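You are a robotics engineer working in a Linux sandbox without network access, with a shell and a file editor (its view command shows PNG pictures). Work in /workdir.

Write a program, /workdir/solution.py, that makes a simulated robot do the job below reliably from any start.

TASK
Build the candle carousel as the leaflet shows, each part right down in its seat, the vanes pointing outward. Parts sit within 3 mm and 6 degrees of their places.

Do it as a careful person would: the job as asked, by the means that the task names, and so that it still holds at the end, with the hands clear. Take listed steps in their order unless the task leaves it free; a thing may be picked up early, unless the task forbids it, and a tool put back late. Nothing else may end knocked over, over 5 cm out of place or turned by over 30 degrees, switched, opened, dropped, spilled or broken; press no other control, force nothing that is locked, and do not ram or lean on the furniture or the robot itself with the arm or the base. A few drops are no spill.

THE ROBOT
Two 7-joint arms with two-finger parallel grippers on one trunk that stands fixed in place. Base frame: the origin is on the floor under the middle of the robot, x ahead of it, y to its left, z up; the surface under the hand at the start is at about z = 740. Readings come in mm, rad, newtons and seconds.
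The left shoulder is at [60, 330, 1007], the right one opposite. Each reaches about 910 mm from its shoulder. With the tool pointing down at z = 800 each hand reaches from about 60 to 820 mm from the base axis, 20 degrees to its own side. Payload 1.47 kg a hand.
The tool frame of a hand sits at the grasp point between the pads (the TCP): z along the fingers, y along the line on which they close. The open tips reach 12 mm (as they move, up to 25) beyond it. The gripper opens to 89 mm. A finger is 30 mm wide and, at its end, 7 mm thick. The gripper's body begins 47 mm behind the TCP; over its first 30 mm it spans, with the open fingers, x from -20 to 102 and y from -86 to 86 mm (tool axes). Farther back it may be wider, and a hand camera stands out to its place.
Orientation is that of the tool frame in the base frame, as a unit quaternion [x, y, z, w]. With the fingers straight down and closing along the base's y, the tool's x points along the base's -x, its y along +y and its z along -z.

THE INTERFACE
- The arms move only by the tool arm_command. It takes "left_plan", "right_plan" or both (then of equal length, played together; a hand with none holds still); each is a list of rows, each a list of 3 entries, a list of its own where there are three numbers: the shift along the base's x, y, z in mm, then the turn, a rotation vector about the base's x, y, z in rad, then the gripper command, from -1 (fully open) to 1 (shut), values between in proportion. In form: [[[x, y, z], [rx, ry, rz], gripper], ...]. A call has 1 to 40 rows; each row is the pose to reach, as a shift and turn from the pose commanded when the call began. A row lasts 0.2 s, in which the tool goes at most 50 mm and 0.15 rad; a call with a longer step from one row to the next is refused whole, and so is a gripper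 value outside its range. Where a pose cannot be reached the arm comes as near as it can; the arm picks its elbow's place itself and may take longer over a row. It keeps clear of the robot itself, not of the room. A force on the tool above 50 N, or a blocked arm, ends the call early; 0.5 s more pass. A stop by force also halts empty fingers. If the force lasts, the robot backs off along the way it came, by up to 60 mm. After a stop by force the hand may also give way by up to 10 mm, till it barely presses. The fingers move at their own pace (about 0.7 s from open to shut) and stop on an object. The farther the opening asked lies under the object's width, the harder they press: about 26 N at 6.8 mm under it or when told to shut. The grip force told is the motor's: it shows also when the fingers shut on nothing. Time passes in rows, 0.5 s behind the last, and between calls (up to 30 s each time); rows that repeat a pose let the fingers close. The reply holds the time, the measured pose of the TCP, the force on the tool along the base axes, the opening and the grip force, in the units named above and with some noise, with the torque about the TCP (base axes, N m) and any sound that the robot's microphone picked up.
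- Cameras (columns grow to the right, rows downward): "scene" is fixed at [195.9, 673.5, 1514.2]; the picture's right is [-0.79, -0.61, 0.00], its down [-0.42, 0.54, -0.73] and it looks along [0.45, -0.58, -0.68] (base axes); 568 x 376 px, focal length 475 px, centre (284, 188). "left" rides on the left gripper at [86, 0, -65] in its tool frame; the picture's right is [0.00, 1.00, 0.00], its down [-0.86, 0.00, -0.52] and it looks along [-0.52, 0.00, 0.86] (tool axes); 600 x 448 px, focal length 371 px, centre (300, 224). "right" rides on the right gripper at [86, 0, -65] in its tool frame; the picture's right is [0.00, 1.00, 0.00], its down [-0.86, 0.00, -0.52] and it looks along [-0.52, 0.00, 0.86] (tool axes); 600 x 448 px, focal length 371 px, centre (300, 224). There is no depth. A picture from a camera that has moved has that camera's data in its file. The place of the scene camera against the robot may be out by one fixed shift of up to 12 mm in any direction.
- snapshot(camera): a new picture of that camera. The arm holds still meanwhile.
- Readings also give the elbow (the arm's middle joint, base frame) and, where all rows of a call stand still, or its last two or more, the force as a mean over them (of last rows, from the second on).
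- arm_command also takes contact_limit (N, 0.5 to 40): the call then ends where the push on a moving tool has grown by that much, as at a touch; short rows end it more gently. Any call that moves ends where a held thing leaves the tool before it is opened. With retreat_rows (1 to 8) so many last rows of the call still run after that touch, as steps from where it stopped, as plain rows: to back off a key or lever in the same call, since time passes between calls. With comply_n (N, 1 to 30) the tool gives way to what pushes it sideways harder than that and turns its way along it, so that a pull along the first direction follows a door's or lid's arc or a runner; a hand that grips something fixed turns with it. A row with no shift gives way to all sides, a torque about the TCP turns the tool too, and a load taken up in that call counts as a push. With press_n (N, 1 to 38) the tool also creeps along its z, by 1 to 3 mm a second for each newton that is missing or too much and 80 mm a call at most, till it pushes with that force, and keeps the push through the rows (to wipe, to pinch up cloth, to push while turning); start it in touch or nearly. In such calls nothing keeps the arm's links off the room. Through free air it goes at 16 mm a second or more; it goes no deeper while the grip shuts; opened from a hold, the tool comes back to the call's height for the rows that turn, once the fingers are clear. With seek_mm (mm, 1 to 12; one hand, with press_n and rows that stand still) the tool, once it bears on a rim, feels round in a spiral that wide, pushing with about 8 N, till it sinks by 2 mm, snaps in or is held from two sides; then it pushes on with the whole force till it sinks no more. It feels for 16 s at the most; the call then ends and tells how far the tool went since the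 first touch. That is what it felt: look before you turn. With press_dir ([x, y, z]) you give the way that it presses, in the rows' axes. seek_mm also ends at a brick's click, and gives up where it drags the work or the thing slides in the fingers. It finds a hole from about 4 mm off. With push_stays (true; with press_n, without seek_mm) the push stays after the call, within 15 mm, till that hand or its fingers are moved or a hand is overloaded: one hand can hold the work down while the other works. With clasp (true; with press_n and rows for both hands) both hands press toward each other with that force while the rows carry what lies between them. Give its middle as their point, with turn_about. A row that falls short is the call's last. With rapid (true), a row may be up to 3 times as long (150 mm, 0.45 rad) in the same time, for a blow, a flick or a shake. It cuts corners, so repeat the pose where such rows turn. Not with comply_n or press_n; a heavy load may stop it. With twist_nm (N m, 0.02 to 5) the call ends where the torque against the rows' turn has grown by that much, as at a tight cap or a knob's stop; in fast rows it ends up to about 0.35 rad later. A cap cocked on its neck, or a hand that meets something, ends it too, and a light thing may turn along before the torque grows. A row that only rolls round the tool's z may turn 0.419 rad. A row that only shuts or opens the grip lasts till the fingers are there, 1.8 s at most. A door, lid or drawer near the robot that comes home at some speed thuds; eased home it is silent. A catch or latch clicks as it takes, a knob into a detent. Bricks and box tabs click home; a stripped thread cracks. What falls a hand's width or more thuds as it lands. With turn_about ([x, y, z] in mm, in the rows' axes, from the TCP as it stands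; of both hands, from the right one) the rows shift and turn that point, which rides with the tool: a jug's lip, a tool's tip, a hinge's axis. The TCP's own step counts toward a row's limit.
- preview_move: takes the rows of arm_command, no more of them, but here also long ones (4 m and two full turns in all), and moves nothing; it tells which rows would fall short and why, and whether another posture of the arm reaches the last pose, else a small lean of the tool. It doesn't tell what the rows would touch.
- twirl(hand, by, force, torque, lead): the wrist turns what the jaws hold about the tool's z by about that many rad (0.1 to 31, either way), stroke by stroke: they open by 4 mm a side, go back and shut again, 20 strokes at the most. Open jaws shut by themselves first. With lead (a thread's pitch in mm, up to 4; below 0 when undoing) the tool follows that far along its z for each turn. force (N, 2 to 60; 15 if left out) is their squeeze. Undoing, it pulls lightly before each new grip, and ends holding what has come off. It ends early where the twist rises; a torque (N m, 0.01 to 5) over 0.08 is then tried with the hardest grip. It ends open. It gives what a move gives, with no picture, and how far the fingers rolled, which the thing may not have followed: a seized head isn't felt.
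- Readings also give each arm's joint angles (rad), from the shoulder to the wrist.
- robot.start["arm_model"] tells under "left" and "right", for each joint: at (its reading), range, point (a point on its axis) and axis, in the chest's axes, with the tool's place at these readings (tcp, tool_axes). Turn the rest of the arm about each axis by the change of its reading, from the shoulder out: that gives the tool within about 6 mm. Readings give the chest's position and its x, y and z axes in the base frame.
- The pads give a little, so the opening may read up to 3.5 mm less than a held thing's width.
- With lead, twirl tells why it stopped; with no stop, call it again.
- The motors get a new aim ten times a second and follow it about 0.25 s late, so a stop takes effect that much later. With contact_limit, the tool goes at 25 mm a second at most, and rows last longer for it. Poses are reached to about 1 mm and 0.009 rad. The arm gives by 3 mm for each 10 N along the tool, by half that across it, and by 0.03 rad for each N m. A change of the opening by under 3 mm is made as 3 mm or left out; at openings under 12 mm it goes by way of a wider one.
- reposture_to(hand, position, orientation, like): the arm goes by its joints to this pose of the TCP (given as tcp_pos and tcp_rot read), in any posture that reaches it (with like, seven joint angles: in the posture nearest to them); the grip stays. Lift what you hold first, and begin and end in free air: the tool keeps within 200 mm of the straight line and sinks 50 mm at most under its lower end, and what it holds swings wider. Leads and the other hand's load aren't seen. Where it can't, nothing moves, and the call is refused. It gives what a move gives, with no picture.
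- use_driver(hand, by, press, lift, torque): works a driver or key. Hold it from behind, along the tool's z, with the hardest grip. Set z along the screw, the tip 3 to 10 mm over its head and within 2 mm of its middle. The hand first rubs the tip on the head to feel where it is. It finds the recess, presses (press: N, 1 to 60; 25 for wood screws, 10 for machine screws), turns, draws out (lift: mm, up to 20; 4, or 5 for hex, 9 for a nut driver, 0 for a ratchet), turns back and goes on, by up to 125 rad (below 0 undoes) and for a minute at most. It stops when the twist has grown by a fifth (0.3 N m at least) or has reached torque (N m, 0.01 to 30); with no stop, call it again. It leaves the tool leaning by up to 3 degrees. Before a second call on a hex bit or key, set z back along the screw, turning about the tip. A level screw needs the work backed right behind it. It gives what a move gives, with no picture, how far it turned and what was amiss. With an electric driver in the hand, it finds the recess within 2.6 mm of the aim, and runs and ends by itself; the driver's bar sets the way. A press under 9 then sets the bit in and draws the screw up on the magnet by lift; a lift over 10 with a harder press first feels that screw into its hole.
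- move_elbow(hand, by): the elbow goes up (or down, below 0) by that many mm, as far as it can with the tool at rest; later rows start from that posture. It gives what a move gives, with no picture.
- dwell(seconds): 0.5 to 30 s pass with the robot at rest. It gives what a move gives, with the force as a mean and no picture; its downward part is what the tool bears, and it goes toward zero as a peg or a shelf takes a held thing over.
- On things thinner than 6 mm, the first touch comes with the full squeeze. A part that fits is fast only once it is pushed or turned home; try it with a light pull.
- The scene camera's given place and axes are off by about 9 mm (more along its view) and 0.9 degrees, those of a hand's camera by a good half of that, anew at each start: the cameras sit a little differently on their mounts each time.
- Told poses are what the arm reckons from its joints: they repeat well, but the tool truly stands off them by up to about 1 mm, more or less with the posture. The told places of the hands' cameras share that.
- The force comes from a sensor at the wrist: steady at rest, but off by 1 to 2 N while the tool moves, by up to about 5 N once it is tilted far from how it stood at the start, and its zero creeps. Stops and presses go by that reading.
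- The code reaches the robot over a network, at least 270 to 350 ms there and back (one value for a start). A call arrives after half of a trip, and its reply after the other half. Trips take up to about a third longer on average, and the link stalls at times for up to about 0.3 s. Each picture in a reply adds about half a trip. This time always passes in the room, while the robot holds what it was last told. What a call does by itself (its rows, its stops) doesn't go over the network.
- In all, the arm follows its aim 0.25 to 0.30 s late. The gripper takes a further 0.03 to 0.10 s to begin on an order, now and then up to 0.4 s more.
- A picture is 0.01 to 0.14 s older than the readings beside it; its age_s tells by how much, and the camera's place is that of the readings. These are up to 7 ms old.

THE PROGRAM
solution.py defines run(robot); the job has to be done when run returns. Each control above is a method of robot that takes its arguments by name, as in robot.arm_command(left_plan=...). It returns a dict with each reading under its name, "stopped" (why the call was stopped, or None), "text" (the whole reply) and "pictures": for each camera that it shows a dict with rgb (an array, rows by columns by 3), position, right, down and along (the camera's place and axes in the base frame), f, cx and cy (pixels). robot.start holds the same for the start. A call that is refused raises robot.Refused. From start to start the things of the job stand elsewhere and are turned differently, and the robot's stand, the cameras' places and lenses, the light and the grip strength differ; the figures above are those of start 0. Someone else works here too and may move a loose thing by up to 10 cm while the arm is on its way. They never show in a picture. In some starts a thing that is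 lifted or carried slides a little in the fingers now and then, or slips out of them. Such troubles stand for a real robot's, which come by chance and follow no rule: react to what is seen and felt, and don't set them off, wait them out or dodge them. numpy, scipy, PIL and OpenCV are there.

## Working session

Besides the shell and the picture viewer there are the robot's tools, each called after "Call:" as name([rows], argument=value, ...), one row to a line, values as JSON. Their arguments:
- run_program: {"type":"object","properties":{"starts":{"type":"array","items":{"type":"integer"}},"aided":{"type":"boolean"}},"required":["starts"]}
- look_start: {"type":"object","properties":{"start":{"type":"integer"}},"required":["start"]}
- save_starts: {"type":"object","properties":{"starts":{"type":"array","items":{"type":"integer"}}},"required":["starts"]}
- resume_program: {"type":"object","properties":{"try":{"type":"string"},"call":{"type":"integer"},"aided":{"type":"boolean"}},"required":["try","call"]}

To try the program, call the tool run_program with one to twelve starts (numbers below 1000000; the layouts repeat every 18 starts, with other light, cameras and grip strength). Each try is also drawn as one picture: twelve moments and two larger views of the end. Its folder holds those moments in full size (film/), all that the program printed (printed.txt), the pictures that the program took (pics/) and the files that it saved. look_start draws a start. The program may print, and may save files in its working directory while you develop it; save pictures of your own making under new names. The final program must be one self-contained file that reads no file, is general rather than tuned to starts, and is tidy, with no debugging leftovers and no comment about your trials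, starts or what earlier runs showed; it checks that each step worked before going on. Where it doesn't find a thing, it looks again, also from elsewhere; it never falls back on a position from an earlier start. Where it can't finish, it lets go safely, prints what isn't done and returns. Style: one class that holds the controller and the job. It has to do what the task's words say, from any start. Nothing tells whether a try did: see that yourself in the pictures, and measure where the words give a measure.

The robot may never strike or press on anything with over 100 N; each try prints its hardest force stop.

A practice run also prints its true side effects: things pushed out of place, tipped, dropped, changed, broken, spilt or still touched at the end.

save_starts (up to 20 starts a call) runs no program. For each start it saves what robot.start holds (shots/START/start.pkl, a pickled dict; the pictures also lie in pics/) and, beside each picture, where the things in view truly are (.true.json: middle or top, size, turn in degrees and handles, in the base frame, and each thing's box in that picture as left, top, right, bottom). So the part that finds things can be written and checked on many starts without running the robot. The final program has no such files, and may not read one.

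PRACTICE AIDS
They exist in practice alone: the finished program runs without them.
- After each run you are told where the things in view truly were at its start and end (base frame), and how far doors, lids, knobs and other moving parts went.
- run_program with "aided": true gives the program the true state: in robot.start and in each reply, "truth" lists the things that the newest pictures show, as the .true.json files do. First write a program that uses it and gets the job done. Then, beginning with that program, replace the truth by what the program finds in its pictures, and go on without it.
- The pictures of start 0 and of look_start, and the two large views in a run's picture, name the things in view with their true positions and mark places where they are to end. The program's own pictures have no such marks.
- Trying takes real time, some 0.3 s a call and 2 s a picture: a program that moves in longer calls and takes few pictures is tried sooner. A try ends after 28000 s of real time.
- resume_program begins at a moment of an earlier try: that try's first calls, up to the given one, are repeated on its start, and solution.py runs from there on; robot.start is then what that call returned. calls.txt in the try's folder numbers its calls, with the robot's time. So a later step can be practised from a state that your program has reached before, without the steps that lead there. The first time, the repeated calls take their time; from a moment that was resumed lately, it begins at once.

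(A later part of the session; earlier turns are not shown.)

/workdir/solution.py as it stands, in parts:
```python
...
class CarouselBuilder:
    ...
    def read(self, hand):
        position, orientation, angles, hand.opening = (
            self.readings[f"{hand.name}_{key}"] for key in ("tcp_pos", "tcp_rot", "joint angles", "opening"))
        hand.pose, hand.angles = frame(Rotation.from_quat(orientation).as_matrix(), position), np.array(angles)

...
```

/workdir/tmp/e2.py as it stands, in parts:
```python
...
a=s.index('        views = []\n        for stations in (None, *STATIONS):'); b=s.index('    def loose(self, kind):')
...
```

View /workdir/tmp/a.png

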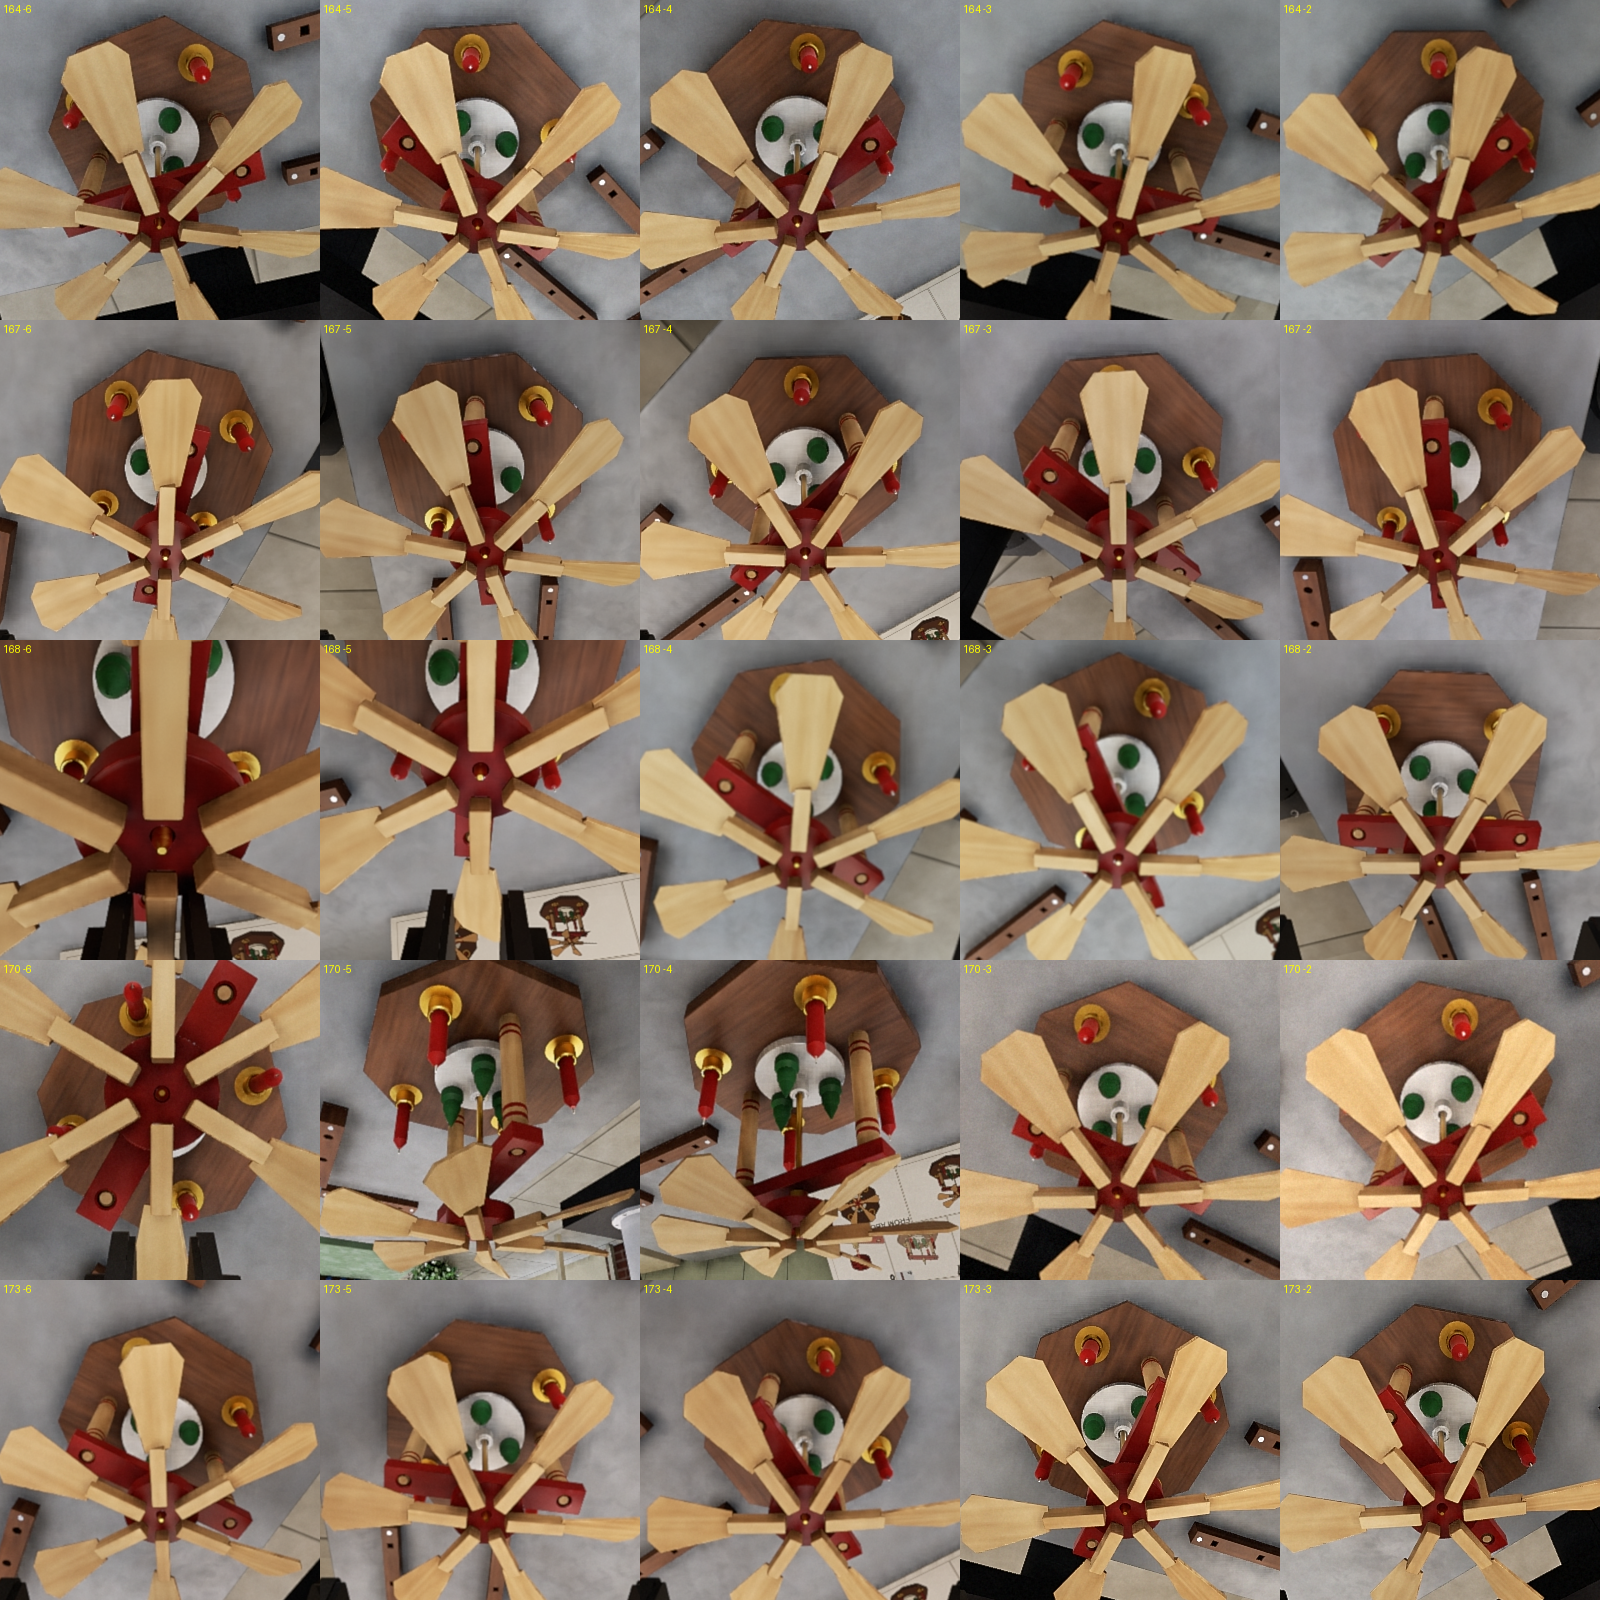

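Call:
run_program(starts=[174,175,176,177,178,179])

```text
start 174: the program ran to its end; ended at 956 s after 482 calls; force stops 0; side effects: none; picture: runs/030_start174/film.png
truly, at the start (base frame, mm): carousel base middle [508.0, 80.0, 760.0], turned -80.0 degrees; carousel turntable middle [417.0, 278.0, 756.0], turned 17.0 degrees; little fir tree middle [770.0, 347.0, 768.0], turned -10.0 degrees; little fir tree middle [721.0, 577.0, 768.0], turned 122.0 degrees; little fir tree middle [352.0, 370.0, 768.0], turned 45.0 degrees; carousel pillar middle [623.0, 335.0, 830.0], turned -90.0 degrees; carousel pillar middle [623.0, 275.0, 830.0], turned -90.0 degrees; cross beam middle [547.0, 334.0, 747.0], turned -90.0 degrees; brass spindle middle [624.0, 393.0, 826.0], turned -90.0 degrees; carousel candle middle [458.0, -325.0, 778.0], turned -90.0 degrees; carousel candle middle [508.0, -325.0, 778.0], turned -90.0 degrees; carousel candle middle [558.0, -325.0, 778.0], turned -90.0 degrees; carousel candle middle [608.0, -325.0, 778.0], turned -90.0 degrees; vane hub middle [381.0, 438.0, 748.0], turned 158.0 degrees; carousel vane middle [440.0, -95.0, 762.0], turned 0.0 degrees; carousel vane middle [440.0, -165.0, 762.0], turned 0.0 degrees
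truly, at the end (base frame, mm): carousel base middle [509.0, 80.0, 760.0], turned -80.0 degrees; carousel turntable middle [509.0, 79.0, 780.0], turned -3.0 degrees; little fir tree middle [510.0, 109.0, 793.0], turned 15.0 degrees; little fir tree middle [534.0, 63.0, 793.0], turned 60.0 degrees; carousel pillar middle [520.0, 15.0, 822.0], turned -131.0 degrees; carousel pillar middle [497.0, 144.0, 822.0], turned -101.0 degrees; cross beam middle [509.0, 79.0, 889.0], turned -80.0 degrees; brass spindle middle [509.0, 79.0, 855.0], turned -125.0 degrees; carousel candle middle [557.0, 149.0, 798.0], turned -80.0 degrees; carousel candle middle [460.0, 10.0, 798.0], turned 85.0 degrees; carousel candle middle [439.0, 128.0, 798.0], turned -50.0 degrees; vane hub middle [509.0, 79.0, 922.0], turned 98.0 degrees; carousel vane middle [560.0, 119.0, 931.0], turned 38.0 degrees; carousel vane middle [570.0, 55.0, 931.0], turned -22.0 degrees; carousel vane middle [448.0, 103.0, 931.0], turned 158.0 degrees; carousel vane middle [519.0, 14.0, 931.0], turned -82.0 degrees
Setback: the hub has been moved
The carousel is built.

start 175: the program ran to its end; ended at 1054 s after 486 calls; force stops 0; side effects: none; picture: runs/030_start175/film.png
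truly, at the start (base frame, mm): carousel base middle [660.0, -35.0, 760.0], turned -84.0 degrees; carousel turntable middle [503.0, 203.0, 756.0], turned -50.0 degrees; little fir tree middle [724.0, 136.0, 768.0], turned -63.0 degrees; little fir tree middle [615.0, 127.0, 768.0], turned -9.0 degrees; little fir tree middle [488.0, 470.0, 768.0], turned -134.0 degrees; carousel pillar middle [673.0, 235.0, 830.0], turned -90.0 degrees; carousel pillar middle [673.0, 175.0, 830.0], turned -90.0 degrees; cross beam middle [804.0, 328.0, 747.0], turned 115.0 degrees; brass spindle middle [674.0, 293.0, 826.0], turned -90.0 degrees; carousel candle middle [508.0, -425.0, 778.0], turned -90.0 degrees; carousel candle middle [558.0, -425.0, 778.0], turned -90.0 degrees; carousel candle middle [608.0, -425.0, 778.0], turned -90.0 degrees; carousel candle middle [658.0, -425.0, 778.0], turned -90.0 degrees; vane hub middle [574.0, 510.0, 748.0], turned 9.0 degrees; carousel vane middle [444.0, -145.0, 747.0], turned 27.0 degrees; carousel vane middle [490.0, -265.0, 762.0], turned 0.0 degrees
truly, at the end (base frame, mm): carousel base middle [629.0, -24.0, 760.0], turned -74.0 degrees; carousel turntable middle [629.0, -24.0, 780.0], turned 77.0 degrees; little fir tree middle [599.0, -18.0, 793.0], turned -150.0 degrees; little fir tree middle [637.0, -53.0, 793.0], turned -65.0 degrees; little fir tree middle [649.0, -3.0, 793.0], turned -132.0 degrees; carousel pillar middle [647.0, -87.0, 822.0], turned -119.0 degrees; carousel pillar middle [611.0, 39.0, 822.0], turned -91.0 degrees; cross beam middle [629.0, -24.0, 889.0], turned 106.0 degrees; brass spindle middle [628.0, -25.0, 855.0], turned -88.0 degrees; carousel candle middle [703.0, -65.0, 798.0], turned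 -134.0 degrees; carousel candle middle [670.0, 50.0, 798.0], turned 45.0 degrees; carousel candle middle [587.0, -98.0, 798.0], turned -59.0 degrees; carousel candle middle [554.0, 17.0, 798.0], turned -45.0 degrees; vane hub middle [628.0, -25.0, 922.0], turned -29.0 degrees; carousel vane middle [629.0, -90.0, 931.0], turned -89.0 degrees; carousel vane middle [685.0, -56.0, 931.0], turned -29.0 degrees
The carousel is built.

start 176: the program ran to its end; ended at 942 s after 468 calls; force stops 0; side effects: none; picture: runs/030_start176/film.png
truly, at the start (base frame, mm): carousel base middle [460.0, 72.0, 760.0], turned -16.0 degrees; carousel turntable middle [387.0, 273.0, 756.0], turned -171.0 degrees; little fir tree middle [362.0, 396.0, 768.0], turned 160.0 degrees; little fir tree middle [696.0, 227.0, 768.0], turned -148.0 degrees; little fir tree middle [519.0, 560.0, 768.0], turned -87.0 degrees; carousel pillar middle [623.0, 335.0, 830.0], turned -90.0 degrees; carousel pillar middle [623.0, 275.0, 830.0], turned -90.0 degrees; cross beam middle [537.0, 334.0, 747.0], turned -86.0 degrees; brass spindle middle [624.0, 393.0, 826.0], turned -90.0 degrees; carousel candle middle [458.0, -325.0, 778.0], turned -90.0 degrees; carousel candle middle [508.0, -325.0, 778.0], turned -90.0 degrees; carousel candle middle [558.0, -325.0, 778.0], turned -90.0 degrees; carousel candle middle [608.0, -325.0, 778.0], turned -90.0 degrees; vane hub middle [732.0, 414.0, 748.0], turned 74.0 degrees; carousel vane middle [440.0, -95.0, 762.0], turned 0.0 degrees; carousel vane middle [440.0, -165.0, 762.0], turned 0.0 degrees
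truly, at the end (base frame, mm): carousel base middle [460.0, 72.0, 760.0], turned -16.0 degrees; carousel turntable middle [460.0, 72.0, 780.0], turned 158.0 degrees; little fir tree middle [489.0, 76.0, 793.0], turned 109.0 degrees; little fir tree middle [441.0, 96.0, 793.0], turned -143.0 degrees; carousel pillar middle [523.0, 54.0, 822.0], turned -122.0 degrees; carousel pillar middle [397.0, 91.0, 822.0], turned -132.0 degrees; cross beam middle [460.0, 72.0, 889.0], turned -16.0 degrees; brass spindle middle [459.0, 72.0, 855.0], turned -135.0 degrees; carousel candle middle [501.0, -3.0, 798.0], turned -166.0 degrees; carousel candle middle [385.0, 31.0, 798.0], turned 178.0 degrees; vane hub middle [459.0, 73.0, 922.0], turned 44.0 degrees; carousel vane middle [396.0, 91.0, 931.0], turned 164.0 degrees; carousel vane middle [522.0, 55.0, 931.0], turned -16.0 degrees; carousel vane middle [475.0, 9.0, 931.0], turned -76.0 degrees; carousel vane middle [412.0, 27.0, 931.0], turned -136.0 degrees; carousel vane middle [506.0, 118.0, 931.0], turned 44.0 degrees
The carousel is built.

start 177: the program ran to its end; ended at 1008 s after 483 calls; force stops 0; side effects: none; picture: runs/030_start177/film.png
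truly, at the start (base frame, mm): carousel base middle [627.0, -8.0, 760.0], turned 30.0 degrees; carousel turntable middle [468.0, 286.0, 756.0], turned 158.0 degrees; little fir tree middle [446.0, 174.0, 768.0], turned 20.0 degrees; little fir tree middle [790.0, 197.0, 768.0], turned 162.0 degrees; little fir tree middle [704.0, 409.0, 768.0], turned 45.0 degrees; carousel pillar middle [673.0, 235.0, 830.0], turned -90.0 degrees; carousel pillar middle [673.0, 175.0, 830.0], turned -90.0 degrees; cross beam middle [594.0, 246.0, 747.0], turned -85.0 degrees; brass spindle middle [674.0, 293.0, 826.0], turned -90.0 degrees; carousel candle middle [508.0, -425.0, 778.0], turned -90.0 degrees; carousel candle middle [558.0, -425.0, 778.0], turned -90.0 degrees; carousel candle middle [608.0, -425.0, 778.0], turned -90.0 degrees; carousel candle middle [658.0, -425.0, 778.0], turned -90.0 degrees; vane hub middle [420.0, 66.0, 748.0], turned -129.0 degrees; carousel vane middle [392.0, -201.0, 747.0], turned -86.0 degrees; carousel vane middle [490.0, -265.0, 762.0], turned 0.0 degrees
truly, at the end (base frame, mm): carousel base middle [627.0, -8.0, 760.0], turned 30.0 degrees; carousel turntable middle [627.0, -8.0, 780.0], turned 121.0 degrees; little fir tree middle [653.0, -22.0, 793.0], turned 62.0 degrees; little fir tree middle [601.0, -24.0, 793.0], turned 42.0 degrees; little fir tree middle [626.0, 22.0, 793.0], turned -13.0 degrees; carousel pillar middle [684.0, 25.0, 822.0], turned -75.0 degrees; carousel pillar middle [569.0, -41.0, 822.0], turned -107.0 degrees; cross beam middle [627.0, -8.0, 889.0], turned -150.0 degrees; brass spindle middle [626.0, -8.0, 855.0], turned -105.0 degrees; carousel candle middle [709.0, -31.0, 798.0], turned -166.0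 degrees; carousel candle middle [649.0, 74.0, 798.0], turned 76.0 degrees; carousel candle middle [605.0, -90.0, 798.0], turned -120.0 degrees; carousel candle middle [545.0, 14.0, 798.0], turned 30.0 degrees; vane hub middle [626.0, -8.0, 922.0], turned -74.0 degrees; carousel vane middle [672.0, 39.0, 931.0], turned 46.0 degrees; carousel vane middle [609.0, 55.0, 931.0], turned 106.0 degrees
The carousel is built.

start 178: the program ran to its end; ended at 1199 s after 530 calls; force stops 0; side effects: none; picture: runs/030_start178/film.png
truly, at the start (base frame, mm): carousel base middle [658.0, 17.0, 760.0], turned -94.0 degrees; carousel turntable middle [541.0, 267.0, 756.0], turned 173.0 degrees; little fir tree middle [574.0, 167.0, 768.0], turned 109.0 degrees; little fir tree middle [672.0, 168.0, 768.0], turned -93.0 degrees; little fir tree middle [812.0, 286.0, 768.0], turned 130.0 degrees; carousel pillar middle [723.0, 285.0, 830.0], turned -90.0 degrees; carousel pillar middle [723.0, 225.0, 830.0], turned -90.0 degrees; cross beam middle [640.0, 295.0, 747.0], turned -91.0 degrees; brass spindle middle [724.0, 343.0, 826.0], turned -90.0 degrees; carousel candle middle [558.0, -375.0, 778.0], turned -90.0 degrees; carousel candle middle [608.0, -375.0, 778.0], turned -90.0 degrees; carousel candle middle [658.0, -375.0, 778.0], turned -90.0 degrees; carousel candle middle [708.0, -375.0, 778.0], turned -90.0 degrees; vane hub middle [491.0, 374.0, 748.0], turned 146.0 degrees; carousel vane middle [455.0, -51.0, 747.0], turned 108.0 degrees; carousel vane middle [542.0, -193.0, 747.0], turned 61.0 degrees
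truly, at the end (base frame, mm): carousel base middle [626.0, 1.0, 760.0], turned -101.0 degrees; carousel turntable middle [626.0, 0.0, 780.0], turned 146.0 degrees; little fir tree middle [656.0, -2.0, 793.0], turned 106.0 degrees; little fir tree middle [610.0, -24.0, 793.0], turned -68.0 degrees; little fir tree middle [613.0, 27.0, 793.0], turned 127.0 degrees; carousel pillar middle [638.0, 66.0, 822.0], turned -111.0 degrees; carousel pillar middle [614.0, -64.0, 822.0], turned -119.0 degrees; cross beam middle [626.0, 1.0, 889.0], turned -101.0 degrees; brass spindle middle [626.0, 1.0, 855.0], turned -132.0 degrees; carousel candle middle [696.0, 49.0, 798.0], turned 4.0 degrees; carousel candle middle [674.0, -69.0, 798.0], turned -133.0 degrees; carousel candle middle [578.0, 71.0, 798.0], turned 48.0 degrees; carousel candle middle [556.0, -48.0, 798.0], turned -55.0 degrees; vane hub middle [626.0, 1.0, 922.0], turned 170.0 degrees; carousel vane middle [562.0, 13.0, 930.0], turned 170.0 degrees; carousel vane middle [691.0, -10.0, 931.0], turned -10.0 degrees
Setback: the beam slipped out of the fingers
The carousel is built.

start 179: the program ran to its end; ended at 971 s after 502 calls; force stops 0; side effects: none; picture: runs/030_start179/film.png
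truly, at the start (base frame, mm): carousel base middle [533.0, -20.0, 760.0], turned -90.0 degrees; carousel turntable middle [459.0, 189.0, 756.0], turned -75.0 degrees; little fir tree middle [373.0, 437.0, 768.0], turned -48.0 degrees; little fir tree middle [570.0, 152.0, 768.0], turned -126.0 degrees; little fir tree middle [478.0, 335.0, 768.0], turned -10.0 degrees; carousel pillar middle [623.0, 235.0, 830.0], turned -90.0 degrees; carousel pillar middle [623.0, 175.0, 830.0], turned -90.0 degrees; cross beam middle [553.0, 462.0, 747.0], turned -7.0 degrees; brass spindle middle [624.0, 293.0, 826.0], turned -90.0 degrees; carousel candle middle [458.0, -425.0, 778.0], turned -90.0 degrees; carousel candle middle [508.0, -425.0, 778.0], turned -90.0 degrees; carousel candle middle [558.0, -425.0, 778.0], turned -90.0 degrees; carousel candle middle [608.0, -425.0, 778.0], turned -90.0 degrees; vane hub middle [670.0, 151.0, 748.0], turned 52.0 degrees; carousel vane middle [351.0, -69.0, 747.0], turned 115.0 degrees; carousel vane middle [464.0, -274.0, 747.0], turned 1.0 degrees
truly, at the end (base frame, mm): carousel base middle [533.0, -20.0, 760.0], turned -90.0 degrees; carousel turntable middle [533.0, -20.0, 780.0], turned -89.0 degrees; little fir tree middle [517.0, 6.0, 793.0], turned -171.0 degrees; carousel pillar middle [533.0, 46.0, 822.0], turned -117.0 degrees; carousel pillar middle [533.0, -86.0, 822.0], turned -118.0 degrees; cross beam middle [533.0, -20.0, 889.0], turned -90.0 degrees; brass spindle middle [533.0, -19.0, 855.0], turned -121.0 degrees; carousel candle middle [593.0, -80.0, 798.0], turned -75.0 degrees; carousel candle middle [473.0, 40.0, 798.0], turned 74.0 degrees; vane hub middle [533.0, -19.0, 922.0], turned 47.0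 degrees; carousel vane middle [596.0, -33.0, 931.0], turned -13.0 degrees; carousel vane middle [469.0, -4.0, 931.0], turned 167.0 degrees; carousel vane middle [551.0, -81.0, 931.0], turned -73.0 degrees; carousel vane middle [514.0, 44.0, 930.0], turned 107.0 degrees; carousel vane middle [577.0, 29.0, 930.0], turned 47.0 degrees; carousel vane middle [488.0, -66.0, 931.0], turned -133.0 degrees
Setback: the beam slipped out of the fingers
The carousel is built.
```

```bash
cd /workdir; ls runs/030_start179 runs/030_start179/film; python - <<'EOF'
import glob,numpy as np
from PIL import Image,ImageDraw
rows=[]
for s in range(174,180):
    P=sorted(glob.glob(f'runs/030_start{s}/pics/*.png')); ims=[]
    for k in (-5,-4,-3,-2,-1):
        im=Image.open(P[k]).convert('RGB').crop((120,10,480,380)).resize((311,320))
        ImageDraw.Draw(im).text((3,3),f'{s} {k}',fill=(255,255,0)); ims.append(np.array(im))
    rows.append(np.hstack(ims))
Image.fromarray(np.vstack(rows)).save('tmp/a.png')
EOF
```

```text
runs/030_start179:
calls.txt
film
film.png
pics
printed.txt
solution.py

runs/030_start179/film:
00_0s.png
01_32s.png
02_74s.png
03_116s.png
04_169s.png
05_223s.png
06_308s.png
07_386s.png
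08_538s.png
09_667s.png
10_879s.png
11_971s.png
```

View /workdir/tmp/a.png

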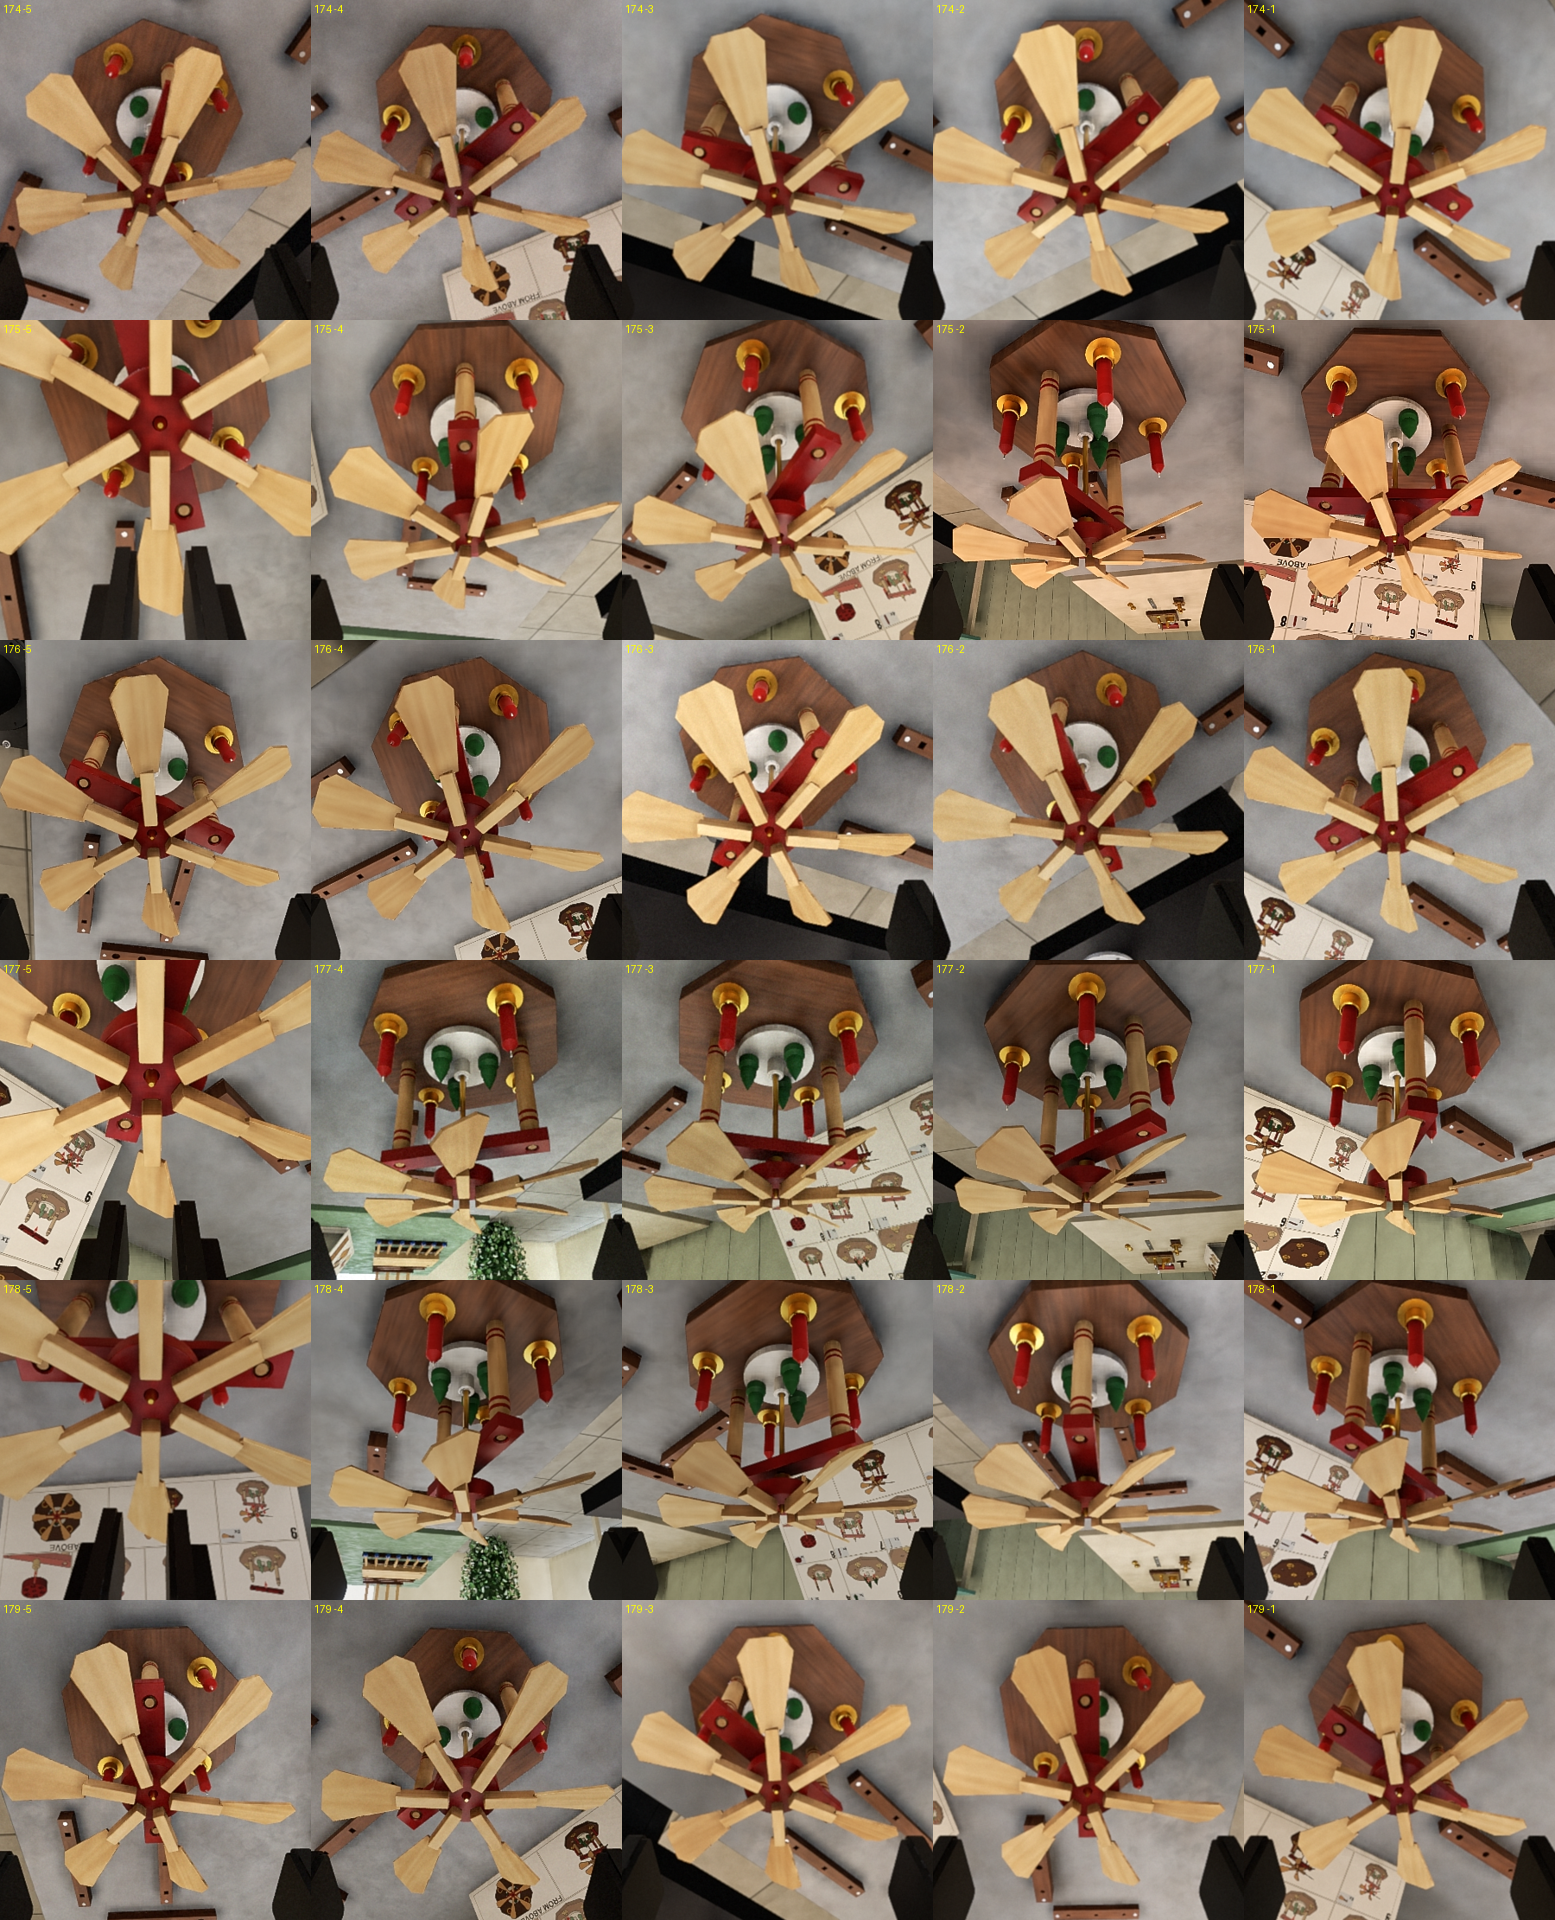

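```bash
cd /workdir; cmp solution.py runs/030_start179/solution.py && cmp solution.py runs/029_start162/solution.py && echo identical; grep -n "note\b\|\.info\|truth\|open(\|pickle\|TODO" solution.py; grep -c "^class " solution.py; grep -n "print(" solution.py; python - <<'EOF'
import ast,re
s=open('solution.py').read(); t=ast.parse(s)
names=[n.name for n in ast.walk(t) if isinstance(n,ast.FunctionDef)]+[a.asname or a.name for n in t.body if isinstance(n,(ast.Import,ast.ImportFrom)) for a in n.names]+[x.id for n in t.body if isinstance(n,ast.Assign) for g in n.targets for x in ast.walk(g) if isinstance(x,ast.Name)]
print('unused:',[n for n in names if len(re.findall(r'\b'+n+r'\b',s))<2])
EOF
cat runs/029_*/printed.txt runs/030_*/printed.txt | sort | uniq -c
```

```text
identical
1
1591:                print("Setback:", trouble)
1599:                print("Stopped:", trouble)
1601:        print("Not in their seats: " + ", ".join(undone) if undone else "The carousel is built.")
unused: ['__init__']
      2 Setback: the beam slipped out of the fingers
      2 Setback: the grip on the vane isn't right
      4 Setback: the hub has been moved
      2 Setback: the turntable has been moved
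      1 Setback: the vane slipped out of the fingers
     18 The carousel is built.
```

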